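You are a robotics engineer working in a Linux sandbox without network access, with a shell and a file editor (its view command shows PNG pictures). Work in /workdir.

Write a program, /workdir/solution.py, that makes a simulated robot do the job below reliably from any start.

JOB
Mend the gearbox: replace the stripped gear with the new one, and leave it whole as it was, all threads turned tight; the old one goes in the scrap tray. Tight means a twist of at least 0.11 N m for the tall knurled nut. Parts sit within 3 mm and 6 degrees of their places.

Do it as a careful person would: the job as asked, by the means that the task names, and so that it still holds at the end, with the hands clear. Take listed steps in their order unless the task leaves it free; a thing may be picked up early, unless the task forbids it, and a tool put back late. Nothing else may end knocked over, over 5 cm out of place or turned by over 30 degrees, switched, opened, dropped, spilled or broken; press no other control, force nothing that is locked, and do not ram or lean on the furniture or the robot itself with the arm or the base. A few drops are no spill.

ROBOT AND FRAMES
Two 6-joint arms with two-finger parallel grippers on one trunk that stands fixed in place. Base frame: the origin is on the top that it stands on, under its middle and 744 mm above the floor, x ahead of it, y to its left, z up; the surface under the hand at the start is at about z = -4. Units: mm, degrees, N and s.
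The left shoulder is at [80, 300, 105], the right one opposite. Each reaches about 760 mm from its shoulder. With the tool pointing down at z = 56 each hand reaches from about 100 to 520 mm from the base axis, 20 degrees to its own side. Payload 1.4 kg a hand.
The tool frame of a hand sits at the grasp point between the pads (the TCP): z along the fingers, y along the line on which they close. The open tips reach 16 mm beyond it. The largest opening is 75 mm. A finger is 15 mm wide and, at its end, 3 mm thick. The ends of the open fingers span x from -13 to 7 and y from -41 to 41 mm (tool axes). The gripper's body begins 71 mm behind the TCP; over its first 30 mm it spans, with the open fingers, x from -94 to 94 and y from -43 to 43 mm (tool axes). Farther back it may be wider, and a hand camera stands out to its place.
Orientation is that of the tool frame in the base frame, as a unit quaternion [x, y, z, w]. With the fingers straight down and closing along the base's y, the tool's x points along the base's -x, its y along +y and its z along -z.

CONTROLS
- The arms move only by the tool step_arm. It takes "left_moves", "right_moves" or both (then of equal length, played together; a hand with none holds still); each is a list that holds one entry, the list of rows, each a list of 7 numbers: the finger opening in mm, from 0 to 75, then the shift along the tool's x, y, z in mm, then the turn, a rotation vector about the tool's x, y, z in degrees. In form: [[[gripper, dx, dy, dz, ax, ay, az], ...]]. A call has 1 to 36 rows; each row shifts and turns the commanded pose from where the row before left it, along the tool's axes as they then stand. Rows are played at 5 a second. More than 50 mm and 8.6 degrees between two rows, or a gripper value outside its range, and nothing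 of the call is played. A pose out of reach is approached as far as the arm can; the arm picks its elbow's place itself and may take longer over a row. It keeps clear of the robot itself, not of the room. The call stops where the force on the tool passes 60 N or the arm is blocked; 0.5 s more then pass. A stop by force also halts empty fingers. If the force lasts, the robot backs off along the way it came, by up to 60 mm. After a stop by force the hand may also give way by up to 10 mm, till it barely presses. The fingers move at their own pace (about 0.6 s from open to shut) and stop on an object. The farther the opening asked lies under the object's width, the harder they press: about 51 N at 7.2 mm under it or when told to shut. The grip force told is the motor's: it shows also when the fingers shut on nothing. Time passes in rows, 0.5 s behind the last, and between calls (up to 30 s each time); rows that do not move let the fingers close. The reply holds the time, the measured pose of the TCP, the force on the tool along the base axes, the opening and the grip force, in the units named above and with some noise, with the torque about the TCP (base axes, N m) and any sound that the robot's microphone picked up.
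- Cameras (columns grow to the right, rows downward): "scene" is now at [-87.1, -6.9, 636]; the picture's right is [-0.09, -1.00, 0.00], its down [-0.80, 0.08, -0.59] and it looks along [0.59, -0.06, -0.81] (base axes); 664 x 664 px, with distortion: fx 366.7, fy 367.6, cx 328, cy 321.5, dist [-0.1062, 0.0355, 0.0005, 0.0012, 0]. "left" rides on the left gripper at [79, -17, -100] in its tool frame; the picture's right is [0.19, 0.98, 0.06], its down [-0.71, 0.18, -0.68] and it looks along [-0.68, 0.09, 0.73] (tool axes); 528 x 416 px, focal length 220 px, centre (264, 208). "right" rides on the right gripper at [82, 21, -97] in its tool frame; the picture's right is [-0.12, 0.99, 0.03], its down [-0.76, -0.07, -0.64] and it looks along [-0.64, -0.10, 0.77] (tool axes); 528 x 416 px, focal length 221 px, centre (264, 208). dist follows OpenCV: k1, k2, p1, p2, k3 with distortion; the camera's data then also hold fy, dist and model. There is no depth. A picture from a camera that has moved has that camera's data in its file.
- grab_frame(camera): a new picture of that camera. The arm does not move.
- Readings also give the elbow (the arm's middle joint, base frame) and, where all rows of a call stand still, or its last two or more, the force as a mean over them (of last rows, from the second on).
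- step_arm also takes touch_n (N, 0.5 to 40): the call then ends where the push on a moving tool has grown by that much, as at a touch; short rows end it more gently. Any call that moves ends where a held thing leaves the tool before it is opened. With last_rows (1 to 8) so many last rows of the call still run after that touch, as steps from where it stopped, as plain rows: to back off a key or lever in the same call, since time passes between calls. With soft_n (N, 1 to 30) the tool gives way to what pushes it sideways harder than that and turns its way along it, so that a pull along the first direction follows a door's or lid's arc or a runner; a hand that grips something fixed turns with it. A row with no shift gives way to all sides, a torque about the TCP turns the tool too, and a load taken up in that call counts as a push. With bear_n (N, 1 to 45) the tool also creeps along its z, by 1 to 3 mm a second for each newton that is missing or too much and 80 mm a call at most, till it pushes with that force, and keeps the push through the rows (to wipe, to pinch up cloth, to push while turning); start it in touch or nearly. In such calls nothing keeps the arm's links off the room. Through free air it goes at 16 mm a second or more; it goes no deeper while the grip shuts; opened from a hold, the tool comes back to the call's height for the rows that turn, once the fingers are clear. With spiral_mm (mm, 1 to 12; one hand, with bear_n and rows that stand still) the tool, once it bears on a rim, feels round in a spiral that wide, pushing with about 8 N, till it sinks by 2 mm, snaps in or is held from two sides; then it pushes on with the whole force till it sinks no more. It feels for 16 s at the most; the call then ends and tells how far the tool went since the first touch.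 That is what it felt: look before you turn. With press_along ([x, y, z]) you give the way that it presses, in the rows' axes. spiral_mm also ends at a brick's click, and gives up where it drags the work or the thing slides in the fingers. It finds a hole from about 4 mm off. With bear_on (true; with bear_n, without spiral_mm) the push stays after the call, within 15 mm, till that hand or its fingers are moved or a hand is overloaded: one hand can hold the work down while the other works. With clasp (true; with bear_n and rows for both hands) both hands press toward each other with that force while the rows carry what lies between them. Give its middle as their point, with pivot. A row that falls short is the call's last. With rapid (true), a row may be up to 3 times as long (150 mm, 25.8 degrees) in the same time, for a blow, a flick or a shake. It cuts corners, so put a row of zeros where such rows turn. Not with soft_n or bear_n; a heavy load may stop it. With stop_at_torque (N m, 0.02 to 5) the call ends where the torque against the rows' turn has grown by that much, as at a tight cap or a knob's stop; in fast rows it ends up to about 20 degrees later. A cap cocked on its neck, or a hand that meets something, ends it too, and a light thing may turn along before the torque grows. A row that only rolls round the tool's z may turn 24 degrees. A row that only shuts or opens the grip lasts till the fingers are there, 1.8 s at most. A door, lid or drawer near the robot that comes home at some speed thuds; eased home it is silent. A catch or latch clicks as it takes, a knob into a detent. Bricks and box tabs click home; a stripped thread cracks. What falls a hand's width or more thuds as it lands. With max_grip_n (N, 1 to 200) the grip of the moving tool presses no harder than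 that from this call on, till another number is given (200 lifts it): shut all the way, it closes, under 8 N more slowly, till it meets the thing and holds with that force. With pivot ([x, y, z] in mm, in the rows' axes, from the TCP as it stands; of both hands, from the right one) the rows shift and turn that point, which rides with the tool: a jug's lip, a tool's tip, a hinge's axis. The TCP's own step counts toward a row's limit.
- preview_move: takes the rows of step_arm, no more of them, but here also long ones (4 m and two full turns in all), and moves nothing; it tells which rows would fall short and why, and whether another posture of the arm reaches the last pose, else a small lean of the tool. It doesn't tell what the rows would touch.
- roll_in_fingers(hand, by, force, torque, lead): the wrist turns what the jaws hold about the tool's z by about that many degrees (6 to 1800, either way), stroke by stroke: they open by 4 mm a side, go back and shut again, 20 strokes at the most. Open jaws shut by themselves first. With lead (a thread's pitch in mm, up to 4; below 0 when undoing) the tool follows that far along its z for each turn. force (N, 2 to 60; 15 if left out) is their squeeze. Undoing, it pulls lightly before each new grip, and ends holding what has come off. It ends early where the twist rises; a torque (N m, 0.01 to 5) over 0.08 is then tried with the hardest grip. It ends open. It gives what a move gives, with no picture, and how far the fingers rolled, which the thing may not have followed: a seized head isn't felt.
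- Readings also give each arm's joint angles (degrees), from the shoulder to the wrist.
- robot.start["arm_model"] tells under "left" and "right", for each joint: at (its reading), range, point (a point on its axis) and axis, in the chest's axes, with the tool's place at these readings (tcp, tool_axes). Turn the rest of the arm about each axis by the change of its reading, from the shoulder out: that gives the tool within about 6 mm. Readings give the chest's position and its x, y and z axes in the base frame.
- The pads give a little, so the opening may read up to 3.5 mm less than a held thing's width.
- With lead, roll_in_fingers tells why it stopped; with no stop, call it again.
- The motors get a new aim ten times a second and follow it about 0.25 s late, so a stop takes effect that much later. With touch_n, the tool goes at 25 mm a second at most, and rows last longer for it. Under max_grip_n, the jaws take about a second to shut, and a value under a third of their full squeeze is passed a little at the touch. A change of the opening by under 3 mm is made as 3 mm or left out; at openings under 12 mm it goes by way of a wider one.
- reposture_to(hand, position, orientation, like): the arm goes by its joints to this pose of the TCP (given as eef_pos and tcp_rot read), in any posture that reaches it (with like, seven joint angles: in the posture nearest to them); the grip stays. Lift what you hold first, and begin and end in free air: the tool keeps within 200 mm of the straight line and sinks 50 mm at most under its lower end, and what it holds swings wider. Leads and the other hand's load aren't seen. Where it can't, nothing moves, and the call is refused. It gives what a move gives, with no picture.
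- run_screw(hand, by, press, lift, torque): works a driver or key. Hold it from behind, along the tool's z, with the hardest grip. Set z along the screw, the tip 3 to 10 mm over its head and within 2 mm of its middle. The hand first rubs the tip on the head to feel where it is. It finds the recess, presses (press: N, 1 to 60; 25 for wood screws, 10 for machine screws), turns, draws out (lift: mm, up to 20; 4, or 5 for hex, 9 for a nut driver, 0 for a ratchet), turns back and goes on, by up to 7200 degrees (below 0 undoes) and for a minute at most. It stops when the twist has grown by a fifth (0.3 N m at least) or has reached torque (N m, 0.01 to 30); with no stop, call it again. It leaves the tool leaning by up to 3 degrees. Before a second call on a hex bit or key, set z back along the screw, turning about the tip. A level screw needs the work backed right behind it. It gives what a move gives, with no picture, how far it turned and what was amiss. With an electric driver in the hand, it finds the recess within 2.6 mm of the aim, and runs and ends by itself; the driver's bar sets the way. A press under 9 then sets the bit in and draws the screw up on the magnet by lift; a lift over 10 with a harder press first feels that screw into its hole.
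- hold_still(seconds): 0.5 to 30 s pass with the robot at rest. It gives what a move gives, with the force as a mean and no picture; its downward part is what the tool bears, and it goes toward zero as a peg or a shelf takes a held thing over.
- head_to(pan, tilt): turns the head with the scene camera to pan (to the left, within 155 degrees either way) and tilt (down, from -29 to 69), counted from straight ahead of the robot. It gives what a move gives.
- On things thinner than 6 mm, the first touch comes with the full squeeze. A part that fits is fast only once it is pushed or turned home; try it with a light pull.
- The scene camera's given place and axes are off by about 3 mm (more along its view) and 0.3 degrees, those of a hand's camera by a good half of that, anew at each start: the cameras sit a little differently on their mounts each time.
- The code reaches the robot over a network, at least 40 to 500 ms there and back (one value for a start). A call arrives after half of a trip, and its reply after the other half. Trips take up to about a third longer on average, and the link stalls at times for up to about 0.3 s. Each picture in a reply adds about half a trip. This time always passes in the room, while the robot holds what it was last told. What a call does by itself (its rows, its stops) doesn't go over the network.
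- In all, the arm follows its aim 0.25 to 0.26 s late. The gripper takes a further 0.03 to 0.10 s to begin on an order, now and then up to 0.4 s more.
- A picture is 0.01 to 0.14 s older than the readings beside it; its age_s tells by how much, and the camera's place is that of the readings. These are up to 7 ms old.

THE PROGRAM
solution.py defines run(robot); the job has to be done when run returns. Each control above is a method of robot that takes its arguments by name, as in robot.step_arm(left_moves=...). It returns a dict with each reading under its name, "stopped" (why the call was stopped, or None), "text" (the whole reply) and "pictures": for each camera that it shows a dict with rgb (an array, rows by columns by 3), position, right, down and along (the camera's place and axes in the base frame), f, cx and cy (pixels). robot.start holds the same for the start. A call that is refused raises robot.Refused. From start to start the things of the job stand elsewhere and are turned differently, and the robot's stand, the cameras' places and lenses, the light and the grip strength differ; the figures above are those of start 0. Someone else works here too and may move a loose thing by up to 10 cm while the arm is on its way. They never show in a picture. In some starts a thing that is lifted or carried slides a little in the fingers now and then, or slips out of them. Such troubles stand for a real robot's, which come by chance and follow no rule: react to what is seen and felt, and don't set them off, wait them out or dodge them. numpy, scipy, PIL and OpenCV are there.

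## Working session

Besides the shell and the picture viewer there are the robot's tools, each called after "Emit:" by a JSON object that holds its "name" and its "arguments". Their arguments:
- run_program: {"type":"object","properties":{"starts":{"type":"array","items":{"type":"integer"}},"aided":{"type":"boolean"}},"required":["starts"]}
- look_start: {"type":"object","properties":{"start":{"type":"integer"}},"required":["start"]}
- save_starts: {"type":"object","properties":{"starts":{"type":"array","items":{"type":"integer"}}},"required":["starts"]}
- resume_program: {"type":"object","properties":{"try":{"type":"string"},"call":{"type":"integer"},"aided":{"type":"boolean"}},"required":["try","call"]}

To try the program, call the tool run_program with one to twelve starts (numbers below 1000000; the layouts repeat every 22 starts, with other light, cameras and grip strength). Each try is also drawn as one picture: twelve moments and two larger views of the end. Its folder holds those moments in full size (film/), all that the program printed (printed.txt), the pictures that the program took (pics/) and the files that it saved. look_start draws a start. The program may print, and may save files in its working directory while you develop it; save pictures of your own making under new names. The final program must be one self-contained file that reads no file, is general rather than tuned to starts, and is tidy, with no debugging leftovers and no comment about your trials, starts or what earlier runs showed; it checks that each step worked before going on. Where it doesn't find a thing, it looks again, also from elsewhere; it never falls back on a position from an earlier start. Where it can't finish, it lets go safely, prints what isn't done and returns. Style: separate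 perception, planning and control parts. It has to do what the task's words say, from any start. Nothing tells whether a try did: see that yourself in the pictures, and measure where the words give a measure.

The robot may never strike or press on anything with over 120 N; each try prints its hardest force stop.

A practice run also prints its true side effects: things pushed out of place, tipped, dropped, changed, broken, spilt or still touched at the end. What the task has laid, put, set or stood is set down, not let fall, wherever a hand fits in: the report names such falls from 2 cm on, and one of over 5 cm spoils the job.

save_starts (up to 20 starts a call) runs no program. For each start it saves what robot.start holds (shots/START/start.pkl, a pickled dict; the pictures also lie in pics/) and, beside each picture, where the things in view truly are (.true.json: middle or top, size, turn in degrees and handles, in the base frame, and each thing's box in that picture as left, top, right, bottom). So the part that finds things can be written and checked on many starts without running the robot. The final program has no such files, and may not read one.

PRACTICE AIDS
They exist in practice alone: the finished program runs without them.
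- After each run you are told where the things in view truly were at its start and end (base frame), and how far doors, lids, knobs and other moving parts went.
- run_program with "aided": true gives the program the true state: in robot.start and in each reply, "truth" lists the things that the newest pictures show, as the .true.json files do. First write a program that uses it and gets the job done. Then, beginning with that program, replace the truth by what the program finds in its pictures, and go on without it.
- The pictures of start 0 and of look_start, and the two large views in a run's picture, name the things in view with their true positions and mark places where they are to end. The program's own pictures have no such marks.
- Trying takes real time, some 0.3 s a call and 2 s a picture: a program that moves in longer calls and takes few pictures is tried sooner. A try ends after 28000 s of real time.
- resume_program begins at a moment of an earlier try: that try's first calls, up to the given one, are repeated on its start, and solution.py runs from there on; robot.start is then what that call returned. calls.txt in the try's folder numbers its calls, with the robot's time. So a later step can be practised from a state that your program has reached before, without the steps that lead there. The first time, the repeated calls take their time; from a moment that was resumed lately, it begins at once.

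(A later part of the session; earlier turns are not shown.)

View /workdir/dev/m0.png

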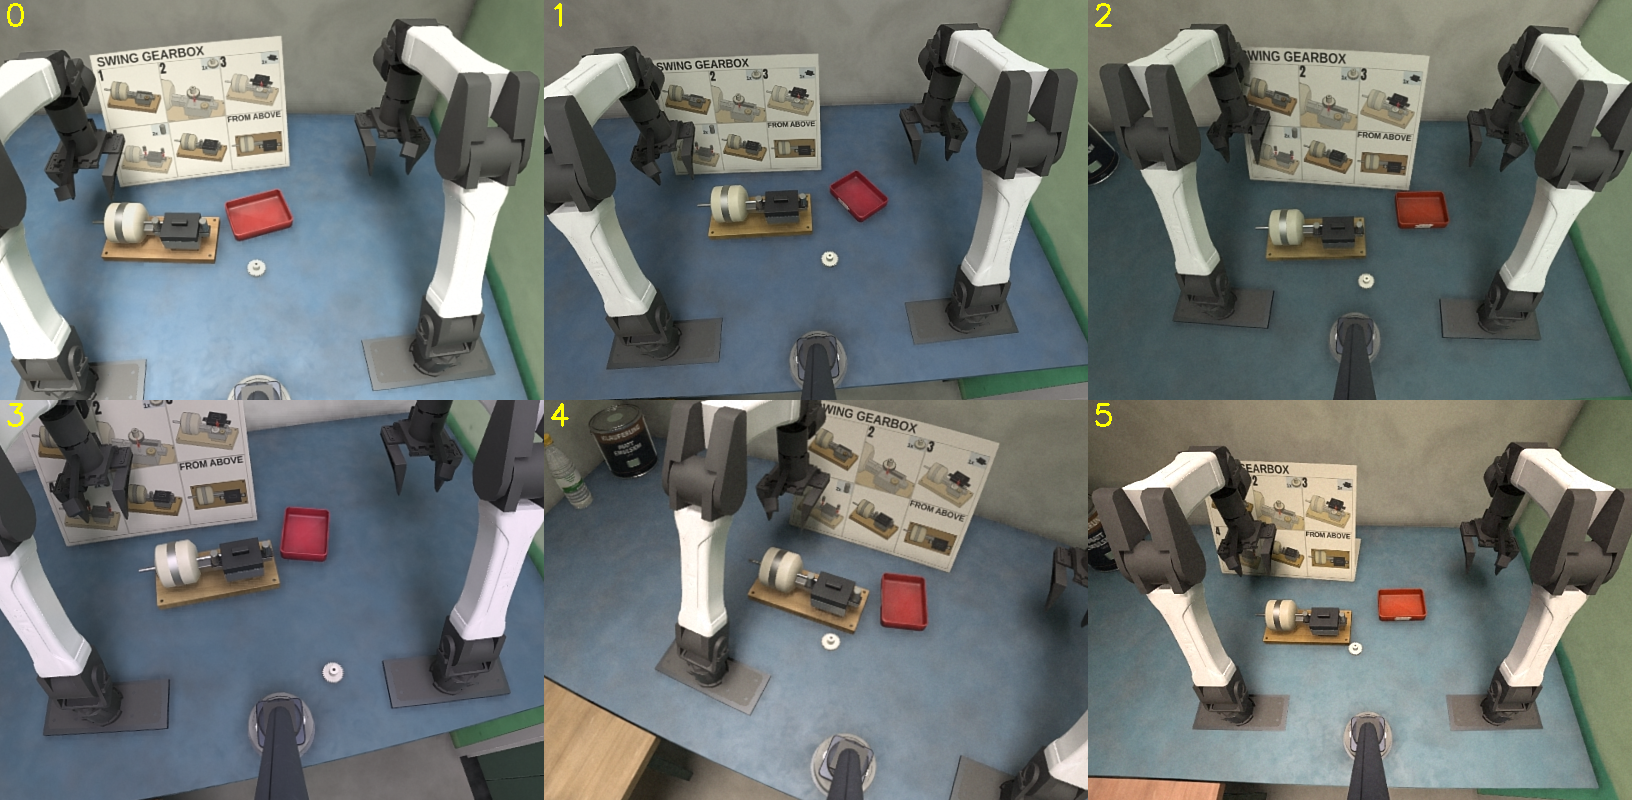

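View /workdir/dev/m1.png

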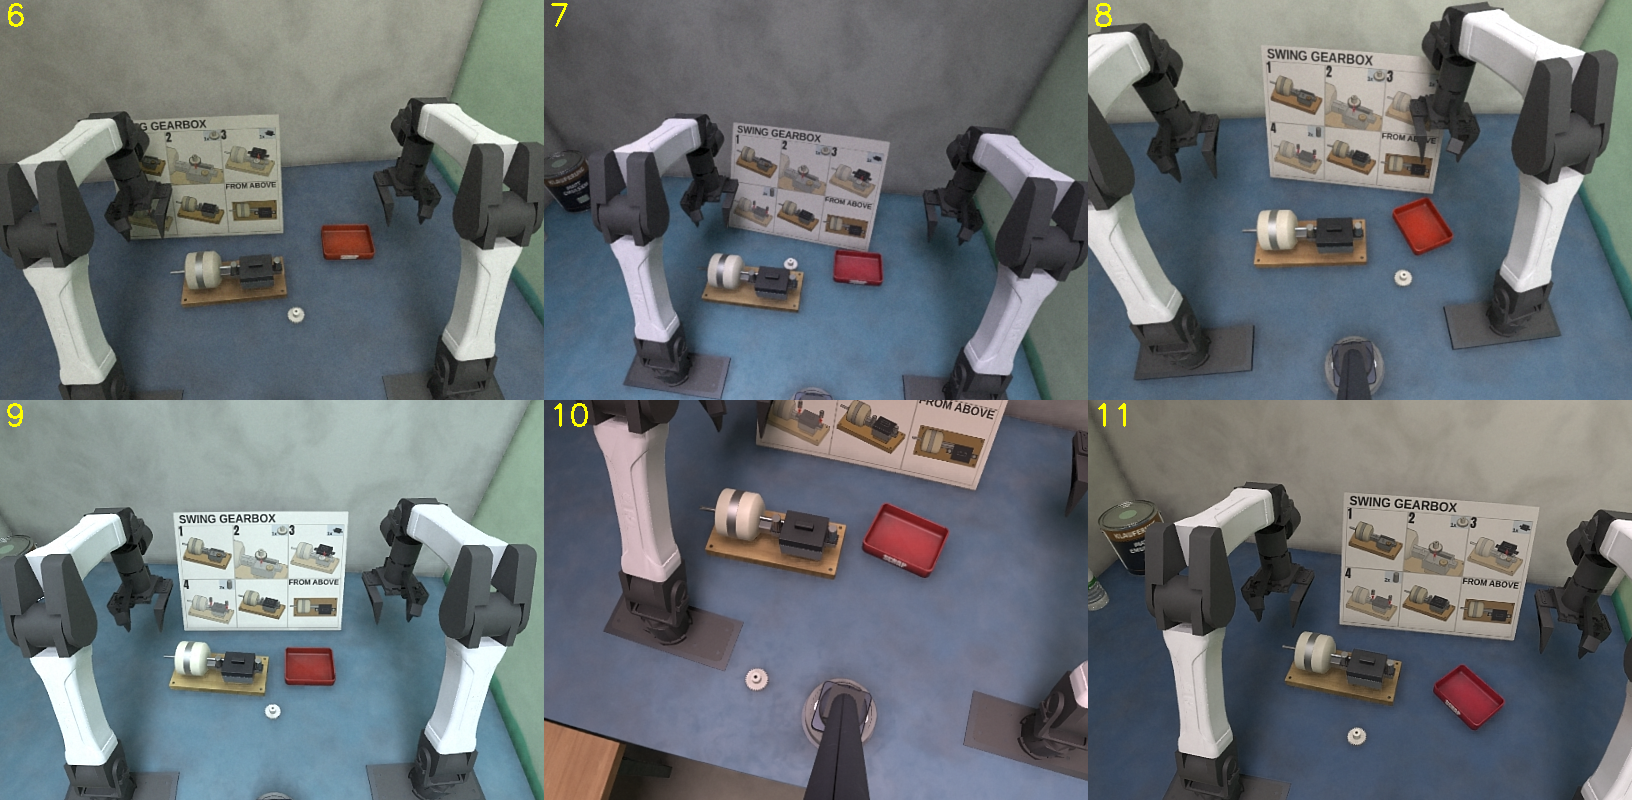

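View /workdir/dev/m3.png

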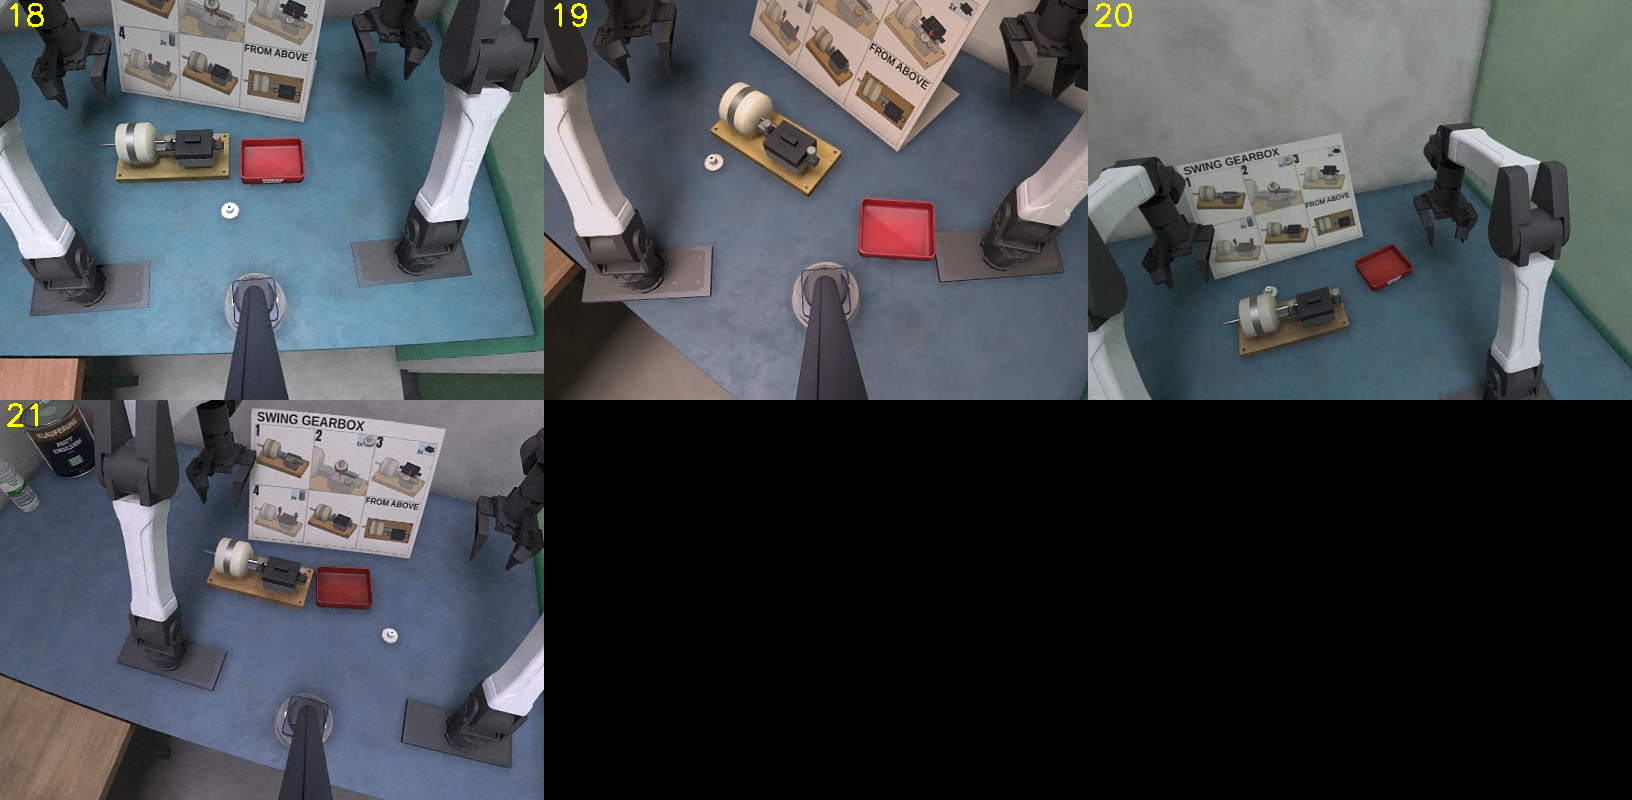

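```bash
cd /workdir; python3 -c "
import pickle,cv2,numpy as np
d=pickle.load(open('shots/0/start.pkl','rb'))
im=d['pictures']['scene']['rgb'][130:390,140:360,::-1]
cv2.imwrite('dev/a.png',cv2.resize(im,None,fx=5,fy=5,interpolation=cv2.INTER_CUBIC))
for s in range(40):
    d=pickle.load(open(f'shots/{s}/start.pkl','rb'))
    p=d['pictures']
    print(s,[(p[c]['rgb'].shape[:2],p[c]['f'],p[c].get('dist',[None])[0]) for c in p],d['left_eef_pos'],d['right_eef_pos'])
"
```

```text
0 [((664, 664), 366.7, np.float64(-0.1062)), ((416, 528), 221.1, None), ((416, 528), 219.5, None)] [395.8, 296.7, 108.5] [398.5, -296.7, 115.6]
1 [((664, 664), 312.1, np.float64(-0.0837)), ((416, 528), 216.0, None), ((416, 528), 222.7, None)] [396.4, 296.1, 110.4] [396.9, -296.8, 118.0]
2 [((664, 664), 290.3, np.float64(-0.1065)), ((416, 528), 191.1, None), ((416, 528), 218.9, None)] [397.8, 296.1, 102.2] [397.5, -298.7, 117.0]
3 [((664, 664), 373.5, np.float64(-0.1291)), ((416, 528), 201.1, None), ((416, 528), 204.7, None)] [392.1, 296.3, 110.8] [397.4, -296.6, 118.0]
4 [((664, 664), 347.4, np.float64(-0.1365)), ((416, 528), 220.1, None), ((416, 528), 191.7, None)] [396.3, 296.1, 108.6] [397.7, -296.1, 116.2]
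5 [((664, 664), 268.7, np.float64(-0.069)), ((416, 528), 213.8, None), ((416, 528), 186.0, None)] [397.0, 296.3, 110.3] [395.3, -296.1, 118.9]
6 [((664, 664), 319.1, np.float64(-0.0859)), ((416, 528), 189.0, None), ((416, 528), 208.0, None)] [398.3, 296.0, 108.7] [396.5, -296.3, 117.8]
7 [((664, 664), 289.8, np.float64(-0.1105)), ((416, 528), 206.1, None), ((416, 528), 206.8, None)] [396.4, 295.9, 112.5] [395.2, -296.0, 120.8]
8 [((664, 664), 328.2, np.float64(-0.0759)), ((416, 528), 207.2, None), ((416, 528), 197.1, None)] [397.1, 295.8, 114.1] [385.7, -221.4, 122.2]
9 [((664, 664), 301.9, np.float64(-0.065)), ((416, 528), 198.7, None), ((416, 528), 192.7, None)] [397.6, 296.6, 109.9] [396.5, -296.9, 118.1]
10 [((664, 664), 413.8, np.float64(-0.1154)), ((416, 528), 194.3, None), ((416, 528), 204.4, None)] [396.6, 296.4, 110.0] [396.5, -296.8, 118.0]
11 [((664, 664), 351.2, np.float64(-0.0775)), ((416, 528), 222.5, None), ((416, 528), 189.6, None)] [398.5, 296.7, 107.4] [396.6, -296.4, 118.1]
12 [((664, 664), 419.2, np.float64(-0.1166)), ((416, 528), 204.3, None), ((416, 528), 215.7, None)] [398.2, 296.4, 109.2] [396.9, -297.0, 118.0]
13 [((664, 664), 387.3, np.float64(-0.103)), ((416, 528), 196.7, None), ((416, 528), 185.7, None)] [396.2, 296.2, 109.8] [397.7, -296.9, 117.8]
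14 [((664, 664), 365.6, np.float64(-0.1214)), ((416, 528), 192.4, None), ((416, 528), 213.3, None)] [396.1, 296.2, 115.2] [305.6, -296.8, 123.4]
15 [((664, 664), 342.2, np.float64(-0.0781)), ((416, 528), 190.8, None), ((416, 528), 217.8, None)] [396.1, 296.1, 108.5] [397.4, -295.9, 116.7]
16 [((664, 664), 391.9, np.float64(-0.1186)), ((416, 528), 213.4, None), ((416, 528), 212.1, None)] [397.5, 295.9, 110.0] [397.2, -296.2, 117.8]
17 [((664, 664), 373.4, np.float64(-0.1179)), ((416, 528), 216.5, None), ((416, 528), 207.6, None)] [397.3, 296.7, 109.8] [397.1, -296.6, 118.2]
18 [((664, 664), 349.0, np.float64(-0.0876)), ((416, 528), 204.9, None), ((416, 528), 198.5, None)] [397.0, 296.5, 109.1] [397.4, -296.9, 117.1]
19 [((664, 664), 385.2, np.float64(-0.0929)), ((416, 528), 224.6, None), ((416, 528), 184.7, None)] [398.2, 296.0, 102.0] [294.1, -376.0, 123.4]
20 [((664, 664), 314.0, np.float64(-0.0813)), ((416, 528), 214.8, None), ((416, 528), 229.8, None)] [397.2, 296.3, 113.2] [395.7, -296.5, 121.5]
21 [((664, 664), 324.6, np.float64(-0.1127)), ((416, 528), 226.0, None), ((416, 528), 201.5, None)] [397.8, 295.9, 111.6] [396.1, -296.3, 118.8]
22 [((664, 664), 377.8, np.float64(-0.1011)), ((416, 528), 200.8, None), ((416, 528), 199.4, None)] [395.7, 296.7, 108.4] [398.5, -296.7, 115.3]
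23 [((664, 664), 371.5, np.float64(-0.1013)), ((416, 528), 200.9, None), ((416, 528), 193.2, None)] [396.3, 296.3, 110.3] [397.1, -296.6, 118.2]
24 [((664, 664), 368.2, np.float64(-0.1093)), ((416, 528), 207.8, None), ((416, 528), 207.4, None)] [397.8, 296.2, 101.8] [397.5, -298.9, 117.0]
25 [((664, 664), 341.4, np.float64(-0.1157)), ((416, 528), 207.3, None), ((416, 528), 222.6, None)] [392.2, 296.2, 110.9] [397.4, -296.4, 118.1]
26 [((664, 664), 343.6, np.float64(-0.1005)), ((416, 528), 203.5, None), ((416, 528), 197.5, None)] [396.0, 296.1, 108.5] [397.5, -296.0, 116.0]
27 [((664, 664), 278.2, np.float64(-0.1235)), ((416, 528), 189.1, None), ((416, 528), 210.7, None)] [397.0, 296.1, 110.3] [395.4, -296.2, 118.8]
28 [((664, 664), 324.8, np.float64(-0.0818)), ((416, 528), 202.4, None), ((416, 528), 192.0, None)] [398.4, 295.9, 108.8] [396.7, -296.3, 117.8]
29 [((664, 664), 364.0, np.float64(-0.0985)), ((416, 528), 227.3, None), ((416, 528), 208.1, None)] [396.7, 296.0, 112.2] [395.0, -296.1, 120.7]
30 [((664, 664), 375.3, np.float64(-0.078)), ((416, 528), 190.6, None), ((416, 528), 183.6, None)] [397.2, 295.8, 114.1] [385.7, -221.7, 122.1]
31 [((664, 664), 344.0, np.float64(-0.1351)), ((416, 528), 220.9, None), ((416, 528), 182.6, None)] [397.6, 296.7, 110.0] [396.7, -296.5, 118.1]
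32 [((664, 664), 328.1, np.float64(-0.0803)), ((416, 528), 208.7, None), ((416, 528), 191.3, None)] [396.5, 296.4, 110.0] [396.5, -297.0, 118.0]
33 [((664, 664), 300.0, np.float64(-0.132)), ((416, 528), 199.6, None), ((416, 528), 214.4, None)] [398.3, 296.5, 107.4] [397.0, -296.2, 118.2]
34 [((664, 664), 275.6, np.float64(-0.0936)), ((416, 528), 187.2, None), ((416, 528), 204.1, None)] [398.1, 296.3, 109.3] [396.7, -297.1, 117.9]
35 [((664, 664), 315.8, np.float64(-0.081)), ((416, 528), 218.3, None), ((416, 528), 194.1, None)] [396.3, 296.3, 110.1] [397.6, -296.9, 117.6]
36 [((664, 664), 321.3, np.float64(-0.1309)), ((416, 528), 220.3, None), ((416, 528), 191.3, None)] [396.5, 296.2, 115.6] [305.7, -296.4, 123.9]
37 [((664, 664), 364.0, np.float64(-0.1188)), ((416, 528), 227.7, None), ((416, 528), 205.4, None)] [396.3, 296.1, 108.6] [397.8, -295.9, 116.8]
38 [((664, 664), 397.2, np.float64(-0.1307)), ((416, 528), 215.4, None), ((416, 528), 196.4, None)] [397.5, 296.0, 109.8] [397.1, -296.0, 117.9]
39 [((664, 664), 318.5, np.float64(-0.131)), ((416, 528), 223.0, None), ((416, 528), 194.9, None)] [397.4, 297.0, 110.0] [396.5, -296.8, 118.2]
```

View /workdir/dev/a.png

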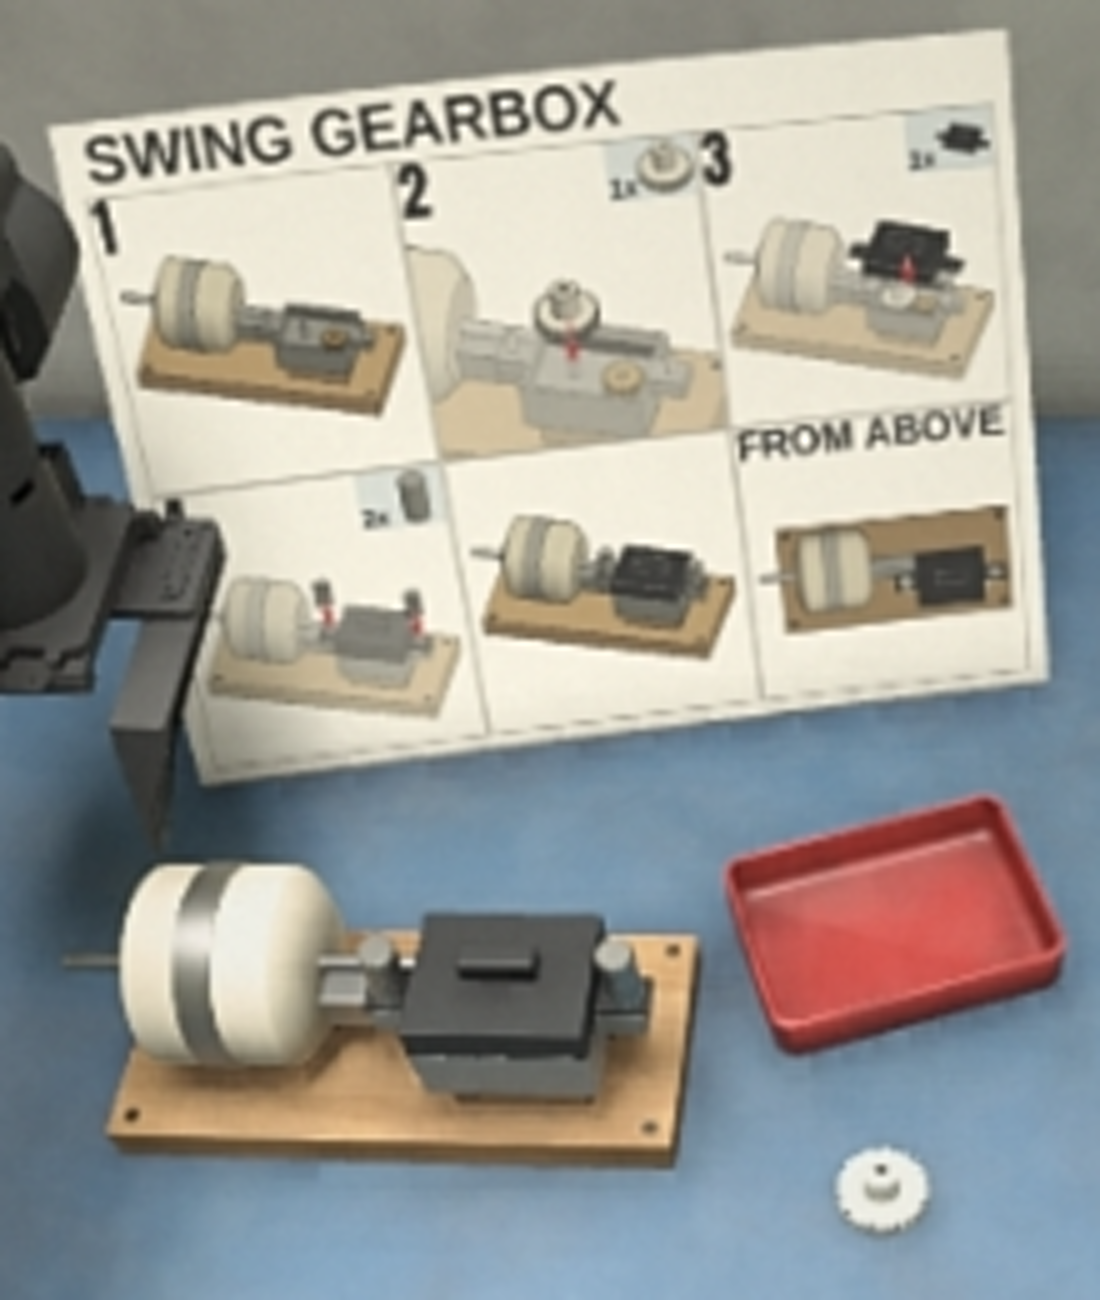

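```bash
cd /workdir; cat > dev/kin.py <<'E'
import numpy as np, pickle
from scipy.spatial.transform import Rotation as Rot
class Chain:
    def __init__(s,m,chest):
        k=[0,1,3,4,5,6]
        s.k=k
        s.at=np.array(m['at'])[k]; s.rng=np.array(m['range'])[k]
        s.pt=np.array(m['point'])[k]+chest; s.ax=np.array(m['axis'])[k]; s.ax/=np.linalg.norm(s.ax,axis=1)[:,None]
        s.tcp=np.array(m['tcp'])+chest; s.R=Rot.from_matrix(np.array(m['tool_axes']).T).as_matrix()
    def fk(s,q,jac=False):
        R=np.eye(3);t=np.zeros(3);A=[];P=[]
        for i in range(6):
            A.append(R@s.ax[i]);P.append(R@s.pt[i]+t)
            Ri=Rot.from_rotvec(s.ax[i]*np.radians(q[i]-s.at[i])).as_matrix()
            t=t+R@(s.pt[i]-Ri@s.pt[i]);R=R@Ri
        p=R@s.tcp+t
        if jac:
            A=np.array(A);P=np.array(P)
            return p,R@s.R,np.vstack([np.cross(A,p-P).T,A.T]),P
        return p,R@s.R
    def ik(s,p,R,q=None):
        q=s.at.copy() if q is None else np.array(q,float)
        for i in range(60):
            pp,RR,J,_=s.fk(q,True)
            e=np.r_[p-pp,200*Rot.from_matrix(R@RR.T).as_rotvec()]
            J=J.copy();J[3:]*=200
            d=np.degrees(np.linalg.solve(J.T@J+25*np.eye(6),J.T@e))
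            q=q+d*min(1,20/np.abs(d).max())
            if np.abs(e).max()<.01:break
        return q,np.abs(e).max()
if __name__=='__main__':
    d=pickle.load(open('shots/0/start.pkl','rb'))
    c=Chain(d['arm_model']['left'],np.array(d['chest position']))
    print(c.R, Rot.from_quat(d['left_tcp_rot']).as_matrix())
    D=np.diag([-1.,1,-1])
    np.set_printoptions(precision=0,suppress=True,linewidth=200)
    for z in [10,60,80,100,120,140,160,200]:
        print(z,[ (r,int(c.ik(np.array([60+r,300,z]),D)[0][3])) for r in range(120,600,40)])
    for r in range(120,600,40): print(r,c.ik(np.array([60+r,300,10]),D),c.ik(np.array([60+r,300,100]),D))
    import json
    for s in range(22):
        t=json.load(open(f'shots/{s}/pics/000_scene.true.json'))
        o=[]
        for x in t['things']:
            if x['name'] in('scrap','gearbox leaflet'):continue
            p=np.array(x['centre'])
            o.append('%s L%d/%d R%d/%d'%(x['name'][-4:],np.hypot(p[0]-60,p[1]-300),np.degrees(np.arctan2(p[1]-300,p[0]-60)),np.hypot(p[0]-60,p[1]+300),np.degrees(np.arctan2(p[1]+300,p[0]-60))))
        print(s,' | '.join(o))
E
python3 dev/kin.py
```

```text
[[-9.99573160e-01 -9.73152989e-04 -2.91984584e-02]
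 [-9.26413577e-04  9.99998268e-01 -1.61423441e-03]
 [ 2.91999787e-02 -1.58649554e-03 -9.99572331e-01]] [[-0.9995481  -0.00202954 -0.02999119]
 [-0.00196955  0.999996   -0.00202954]
 [ 0.02999519 -0.00196955 -0.9995481 ]]
10 [(120, 51), (160, 48), (200, 48), (240, 48), (280, 51), (320, 54), (360, 58), (400, 64), (440, 73), (480, 98), (520, 97), (560, 96)]
60 [(120, 65), (160, 62), (200, 60), (240, 60), (280, 62), (320, 64), (360, 68), (400, 75), (440, 86), (480, 105), (520, 102), (560, 100)]
80 [(120, 70), (160, 66), (200, 65), (240, 65), (280, 66), (320, 69), (360, 73), (400, 79), (440, 93), (480, 107), (520, 104), (560, 102)]
100 [(120, 74), (160, 71), (200, 70), (240, 69), (280, 70), (320, 73), (360, 77), (400, 84), (440, 104), (480, 108), (520, 106), (560, 103)]
120 [(120, 79), (160, 76), (200, 74), (240, 74), (280, 75), (320, 78), (360, 82), (400, 90), (440, 113), (480, 110), (520, 107), (560, 105)]
140 [(120, 83), (160, 80), (200, 79), (240, 78), (280, 80), (320, 82), (360, 87), (400, 97), (440, 114), (480, 112), (520, 109), (560, 106)]
160 [(120, 88), (160, 85), (200, 83), (240, 83), (280, 84), (320, 87), (360, 93), (400, 111), (440, 116), (480, 113), (520, 110), (560, 108)]
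200 [(120, 96), (160, 94), (200, 92), (240, 92), (280, 94), (320, 98), (360, 108), (400, 122), (440, 119), (480, 116), (520, 113), (560, 111)]
120 (array([ -0., -19., 147.,  52.,  90.,   0.]), np.float64(2.635527453304786e-05)) (array([ -0., -24., 129.,  75.,  90.,   0.]), np.float64(0.0005422002780903767))
160 (array([ -0.,  -9., 140.,  49.,  90.,   0.]), np.float64(0.00016159559002915103)) (array([ -0., -15., 123.,  72.,  90.,   0.]), np.float64(2.537995959675226e-05))
200 (array([ -0.,   0., 131.,  48.,  90.,   0.]), np.float64(0.007788917961462971)) (array([ -0.,  -6., 116.,  70.,  90.,   0.]), np.float64(0.0002419129967279332))
240 (array([ -0.,   9., 122.,  49.,  90.,   0.]), np.float64(0.000939496525489858)) (array([ -0.,   3., 107.,  70.,  90.,   0.]), np.float64(2.7993024136526065e-05))
280 (array([ -0.,  17., 112.,  51.,  90.,   0.]), np.float64(9.295636694375543e-05)) (array([-0., 12., 97., 71., 90.,  0.]), np.float64(9.011753968704059e-05))
320 (array([ -0.,  25., 101.,  54.,  90.,   0.]), np.float64(0.005929213260458255)) (array([-0., 20., 86., 74., 90.,  0.]), np.float64(0.005960963449467727))
360 (array([-0., 33., 88., 59., 90.,  0.]), np.float64(0.0013030836455527606)) (array([-0., 30., 72., 78., 90.,  0.]), np.float64(0.002421224666420585))
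400 (array([-0., 42., 73., 65., 90.,  0.]), np.float64(0.0026633612691284725)) (array([-0., 41., 54., 85., 90.,  0.]), np.float64(0.0028624824189478204))
440 (array([-0., 53., 53., 74., 90.,  0.]), np.float64(0.0005561030998796094)) (array([ -0.,  64.,  11., 104.,  90.,   0.]), np.float64(4.731848892551113))
480 (array([-0., 80.,  1., 98., 90.,  0.]), np.float64(8.555008123818311)) (array([ -0.,  73.,  -3., 109.,  90.,   0.]), np.float64(32.861775175435355))
520 (array([-0., 82., -2., 98., 90.,  0.]), np.float64(41.16416549122721)) (array([ -0.,  74.,  -3., 106.,  90.,   0.]), np.float64(62.63342539278665))
560 (array([-0., 84., -3., 96., 90.,  0.]), np.float64(72.70218025008671)) (array([ -0.,  75.,  -3., 104.,  90.,   0.]), np.float64(93.11640445366584))
0 gear L374/-57 R349/54 |  lid L318/-33 R500/57 |  nut L301/-25 R542/59 |  nut L341/-40 R460/55 | tray L464/-45 R425/39
1 gear L375/-65 R300/59 |  lid L360/-42 R443/53 |  nut L331/-36 R482/56 |  nut L394/-47 R404/49 | tray L536/-53 R361/27
2 gear L329/-76 R289/74 |  lid L302/-56 R386/64 |  nut L263/-51 R427/67 |  nut L344/-60 R346/60 | tray L533/-58 R309/27
3 gear L398/-85 R203/82 |  lid L349/-46 R422/55 |  nut L313/-41 R457/59 |  nut L387/-50 R388/50 | tray L503/-49 R393/33
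4 gear L244/-50 R440/69 |  lid L278/-34 R497/62 |  nut L252/-26 R539/65 |  nut L310/-41 R457/59 | tray L427/-43 R433/44
5 gear L314/-58 R370/63 |  lid L288/-42 R459/62 |  nut L261/-34 R499/64 |  nut L319/-48 R420/59 | tray L494/-52 R363/34
6 gear L379/-61 R321/55 |  lid L364/-44 R433/52 |  nut L332/-38 R469/56 |  nut L398/-48 R398/48 | tray L603/-52 R386/18
7 gear L373/-34 R494/51 |  lid L278/-41 R465/63 |  nut L250/-33 R508/65 |  nut L310/-48 R422/60 | tray L500/-51 R371/33
8 gear L431/-74 R214/58 |  lid L345/-55 R370/58 |  nut L309/-50 R412/61 |  nut L382/-60 R329/54 | tray L531/-64 R259/27
9 gear L345/-61 R338/60 |  lid L339/-42 R446/55 |  nut L315/-35 R487/58 |  nut L368/-48 R407/52 | tray L486/-54 R344/35
10 gear L169/-104 R438/95 |  lid L253/-40 R474/66 |  nut L224/-32 R513/68 |  nut L287/-47 R435/63 | tray L420/-50 R381/45
11 gear L259/-54 R415/68 |  lid L345/-38 R473/54 |  nut L321/-31 R513/57 |  nut L373/-43 R434/51 | tray L506/-57 R320/32
12 gear L396/-76 R235/66 |  lid L322/-35 R486/57 |  nut L296/-28 R525/60 |  nut L350/-41 R449/54 | tray L542/-48 R406/28
13 gear L285/-74 R332/77 |  lid L360/-49 R402/54 |  nut L324/-44 R440/58 |  nut L399/-53 R366/49 | tray L554/-54 R350/24
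14 gear L310/-82 R295/81 |  lid L289/-58 R385/66 |  nut L255/-52 R428/68 |  nut L327/-63 R341/64 | tray L438/-61 R301/45
15 gear L324/-70 R312/70 |  lid L254/-47 R447/67 |  nut L218/-39 R490/69 |  nut L293/-52 R406/64 | tray L403/-52 R372/48
16 gear L255/-61 R393/72 |  lid L270/-40 R473/64 |  nut L238/-31 R515/66 |  nut L305/-46 R433/60 | tray L407/-58 R329/49
17 gear L347/-71 R293/67 |  lid L298/-35 R492/60 |  nut L269/-27 R531/63 |  nut L330/-41 R455/56 | tray L464/-45 R424/39
18 gear L294/-64 R357/69 |  lid L318/-41 R457/58 |  nut L292/-34 R497/60 |  nut L348/-47 R418/55 | tray L423/-57 R331/46
19 gear L230/-27 R534/67 |  lid L318/-53 R394/61 |  nut L310/-44 R439/59 |  nut L332/-60 R349/62 | tray L428/-83 R180/74
20 gear L387/-23 R567/51 |  lid L371/-46 R415/52 |  nut L334/-41 R450/56 |  nut L410/-50 R382/47 | tray L586/-50 R402/21
21 gear L467/-68 R236/44 |  lid L283/-39 R475/62 |  nut L258/-31 R515/64 |  nut L313/-45 R435/59 | tray L407/-50 R384/47
```

```bash
cd /workdir; for s in 0 22 1 23; do python3 -c "
import json
for x in json.load(open('shots/$s/pics/000_scene.true.json'))['things']: print($s,x['name'],x.get('centre'),x['size'],x['yaw'])
"; done
cat > solution.py <<'E'
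import numpy as np, pickle, time
from scipy.spatial.transform import Rotation as Rot
np.set_printoptions(precision=2,suppress=True,linewidth=200)
LOG=[]
def down(az,tilt=0):
    a=np.radians(az)
    x=np.array([np.cos(a),np.sin(a),0]);z=np.array([0,0,-1.])
    return np.c_[x,np.cross(z,x),z]@Rot.from_rotvec([0,np.radians(tilt),0]).as_matrix()
def run(robot):
    s=robot.start
    LOG.append(('start',None,s))
    print(s['truth'])
    st={'r':s}
    def pose():
        r=st['r'];return np.array(r['left_eef_pos']),Rot.from_quat(r['left_tcp_rot']).as_matrix()
    def step(rows,**k):
        t=time.time()
        r=robot.step_arm(left_moves=[rows],**k);st['r']=r
        LOG.append(('step',(rows,k),r))
        print('step',len(rows),np.array(rows).sum(0)[1:],'->',r['clock'],r['left_eef_pos'],r['left_joint angles'],r['left_ft_force'],r['stopped'],list(r['pictures']),round(time.time()-t,2))
        return r
    def go(p,R,g=75):
        p0,R0=pose()
        rv=Rot.from_matrix(R0.T@R).as_rotvec()
        n=int(max(np.linalg.norm(p-p0)/25,np.degrees(np.linalg.norm(rv))/7))+1
        rows=[];Rc=R0
        for i in range(n):
            rows.append([g,*map(float,Rc.T@(p-p0)/n),*map(float,np.degrees(rv)/n)])
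            Rc=Rc@Rot.from_rotvec(rv/n).as_matrix()
        return step(rows)
    def pic(c):
        t=time.time()
        r=robot.grab_frame(camera=c);LOG.append(('pic',c,r));print('pic',round(time.time()-t,2),r.get('clock'));return r
    r=step([[75,0,0,0,0,0,0]]);print(r['text'])
    step([[75,0,0,0,0,0,0]])
    step([[75,0,0,-20,0,0,0]]*2)
    step([[75,0,0,0,0,0,0]])
    lid=[t for t in s['truth'] if t['name']=='gearbox lid'][0]
    c=np.array(lid['centre'])
    go(c+[0,0,60],down(lid['yaw']+180))
    r=pic('left');print(r['text'],r.keys())
    pic('scene')
    for ax in (1,2,3):
        for d in [1]*5+[-1]*8+[1]*3:
            row=[75,0,0,0,0,0,0];row[ax]=d
            step([row])
    for az in (30,60,90,120,150,180,210,240):
        go(c+[0,0,55],down(az))
        pic('left')
    pickle.dump(LOG,open('log.pkl','wb'))
E
```

```text
0 new gear [262.0, -15.0, 7.0] [34.0, 34.0, 23.0] 78.0
0 gearbox lid [326.0, 124.0, 75.0] [112.0, 57.0, 28.0] -96.0
0 tall knurled nut [332.0, 169.0, 78.0] [15.0, 15.0, 26.0] -96.0
0 tall knurled nut [321.0, 79.0, 78.0] [15.0, 15.0, 26.0] -96.0
0 scrap None [122.0, 89.0] 103.0
0 scrap tray [388.0, -29.0, 9.0] [128.0, 94.0, 26.0] 103.0
0 gearbox leaflet [614.0, 94.0, 124.0] [407.0, 186.0, 257.0] -86.0
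22 new gear [262.0, -15.0, 7.0] [34.0, 34.0, 23.0] 78.0
22 gearbox lid [326.0, 124.0, 75.0] [112.0, 57.0, 28.0] -96.0
22 tall knurled nut [332.0, 169.0, 78.0] [15.0, 15.0, 26.0] -96.0
22 tall knurled nut [321.0, 79.0, 78.0] [15.0, 15.0, 26.0] -96.0
22 scrap None [122.0, 89.0] 103.0
22 scrap tray [388.0, -29.0, 9.0] [128.0, 94.0, 26.0] 103.0
22 gearbox leaflet [614.0, 94.0, 124.0] [407.0, 186.0, 257.0] -86.0
1 new gear [214.0, -42.0, 9.0] [36.0, 36.0, 24.0] 79.0
1 gearbox lid [325.0, 55.0, 80.0] [117.0, 59.0, 30.0] -91.0
1 tall knurled nut [326.0, 102.0, 84.0] [16.0, 16.0, 28.0] 52.0
1 tall knurled nut [324.0, 7.0, 84.0] [16.0, 16.0, 28.0] 138.0
1 scrap None [119.0, 89.0] -148.0
1 scrap tray [380.0, -131.0, 10.0] [125.0, 94.0, 27.0] -148.0
1 gearbox leaflet [586.0, 149.0, 123.0] [398.0, 183.0, 252.0] -93.0
23 new gear [214.0, -42.0, 9.0] [36.0, 36.0, 24.0] 79.0
23 gearbox lid [325.0, 55.0, 80.0] [117.0, 59.0, 30.0] -91.0
23 tall knurled nut [326.0, 102.0, 84.0] [16.0, 16.0, 28.0] 52.0
23 tall knurled nut [324.0, 7.0, 84.0] [16.0, 16.0, 28.0] 138.0
23 scrap None [119.0, 89.0] -148.0
23 scrap tray [380.0, -131.0, 10.0] [125.0, 94.0, 27.0] -148.0
23 gearbox leaflet [586.0, 149.0, 123.0] [398.0, 183.0, 252.0] -93.0
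```

Emit:
{"name": "run_program", "arguments": {"starts": [0], "aided": true}}

```text
start 0: the program ran to its end; ended at 63 s after 71 calls; force stops 0; side effects: none; picture: runs/003_start0/film.png
truly, at the start (base frame, mm): new gear middle [262.0, -15.0, 7.0], turned 78.0 degrees; gearbox lid middle [326.0, 124.0, 75.0], turned -96.0 degrees; tall knurled nut middle [332.0, 169.0, 78.0], turned -96.0 degrees; tall knurled nut middle [321.0, 79.0, 78.0], turned -96.0 degrees; scrap top [388.0, -29.0, 0.0], turned 103.0 degrees; scrap tray middle [388.0, -29.0, 9.0], turned 103.0 degrees; gearbox leaflet middle [614.0, 94.0, 124.0], turned -86.0 degrees
truly, at the end (base frame, mm): new gear middle [262.0, -15.0, 7.0], turned 78.0 degrees; gearbox lid middle [326.0, 124.0, 75.0], turned -96.0 degrees; tall knurled nut middle [332.0, 169.0, 78.0], turned -96.0 degrees; tall knurled nut middle [321.0, 79.0, 78.0], turned -96.0 degrees; scrap top [388.0, -29.0, 0.0], turned 103.0 degrees; scrap tray middle [388.0, -29.0, 9.0], turned 103.0 degrees; gearbox leaflet middle [614.0, 94.0, 124.0], turned -86.0 degrees
ne [] 0.35
step 1 [ 0  0 -1  0  0  0] -> 41.1 [327.0, 124.7, 134.6] [39.8, 15.7, 0.0, 84.4, 80.2, 89.9, -56.3] [-0.6, 1.0, -1.5] None [] 0.37
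step 1 [ 0  0 -1  0  0  0] -> 41.9 [326.7, 124.9, 135.1] [39.8, 15.7, 0.0, 84.3, 80.4, 89.9, -56.3] [0.2, 0.2, -1.0] None [] 0.36
step 1 [ 0  0 -1  0  0  0] -> 42.8 [326.6, 125.3, 136.4] [39.8, 15.7, 0.0, 84.0, 80.7, 89.9, -56.3] [-0.5, 0.3, -0.8] None [] 0.38
step 1 [ 0  0 -1  0  0  0] -> 43.6 [327.0, 124.4, 137.7] [39.9, 15.8, 0.0, 83.7, 80.9, 89.9, -56.3] [-2.8, 2.9, -2.2] None [] 0.34
step 1 [ 0  0 -1  0  0  0] -> 44.4 [327.0, 124.7, 137.8] [39.8, 15.7, 0.0, 83.7, 80.9, 89.9, -56.3] [-0.4, 0.3, -0.4] None [] 0.62
step 1 [ 0  0 -1  0  0  0] -> 45.3 [327.3, 124.8, 140.2] [39.7, 15.7, 0.0, 83.2, 81.3, 89.9, -56.3] [0.6, -0.2, 0.2] None [] 0.35
step 1 [0 0 1 0 0 0] -> 46.1 [327.0, 124.6, 140.1] [39.8, 15.8, 0.0, 83.2, 81.3, 89.9, -56.3] [0.2, 0.9, 0.1] None [] 0.34
step 1 [0 0 1 0 0 0] -> 46.9 [327.3, 124.4, 139.8] [39.8, 15.8, 0.0, 83.3, 81.2, 89.9, -56.3] [0.6, -1.1, 0.3] None [] 0.33
step 1 [0 0 1 0 0 0] -> 47.8 [327.3, 124.4, 138.7] [39.8, 15.8, 0.0, 83.5, 81.0, 89.9, -56.3] [0.9, -0.4, 0.0] None [] 0.34
step 8 [-0.95 -0.87  8.7  -0.29  0.17 53.84] -> 50.0 [327.5, 123.4, 128.2] [40.9, 7.0, 0.0, 96.5, 76.7, 90.0, -108.5] [1.3, -0.5, 0.2] None [] 0.87
pic 0.85 None
step 5 [ -0.7   -1.44  -1.8   -0.1   -0.06 -29.4 ] -> 51.8 [324.1, 124.9, 130.4] [41.4, 10.9, 0.0, 91.4, 77.6, 90.0, -79.2] [-1.4, 1.9, 0.0] None [] 0.66
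pic 0.41 None
step 5 [ -0.25   2.06   0.4    0.08   0.08 -30.67] -> 53.6 [325.5, 122.7, 130.5] [39.8, 15.8, 0.0, 85.2, 78.6, 90.0, -50.4] [-2.8, 2.4, -0.5] None [] 0.65
pic 0.39 None
step 5 [  1.16   0.75   0.5    0.27   0.24 -30.32] -> 55.5 [326.8, 124.2, 129.1] [36.5, 19.3, 0.0, 80.9, 79.8, 89.9, -23.3] [2.0, -0.9, 1.7] None [] 0.68
pic 0.66 None
step 5 [  0.38  -0.72  -0.9   -0.11   0.03 -29.84] -> 57.3 [326.0, 124.8, 130.6] [33.0, 20.2, 0.0, 79.4, 80.5, 90.1, 3.1] [-3.5, 2.2, -2.5] None [] 0.69
pic 0.42 None
step 5 [ -0.24  -0.75   0.6    0.12  -0.12 -29.91] -> 59.1 [326.5, 123.3, 129.0] [29.7, 19.3, 0.0, 81.0, 80.1, 90.1, 29.7] [0.9, -0.9, 1.7] None [] 0.7
pic 0.4 None
step 5 [  0.34   0.78  -1.     0.43  -0.25 -30.  ] -> 60.9 [325.2, 124.3, 130.0] [26.9, 14.9, 0.0, 86.6, 78.4, 90.0, 56.6] [-3.4, 1.9, -1.8] None [] 0.68
pic 0.81 None
step 5 [ -0.39  -0.75   0.    -0.1   -0.06 -30.34] -> 62.8 [326.8, 123.1, 130.7] [25.6, 10.4, 0.0, 91.9, 77.6, 90.0, 86.0] [1.0, -0.2, 0.7] None [] 0.74
pic 0.41 None
```

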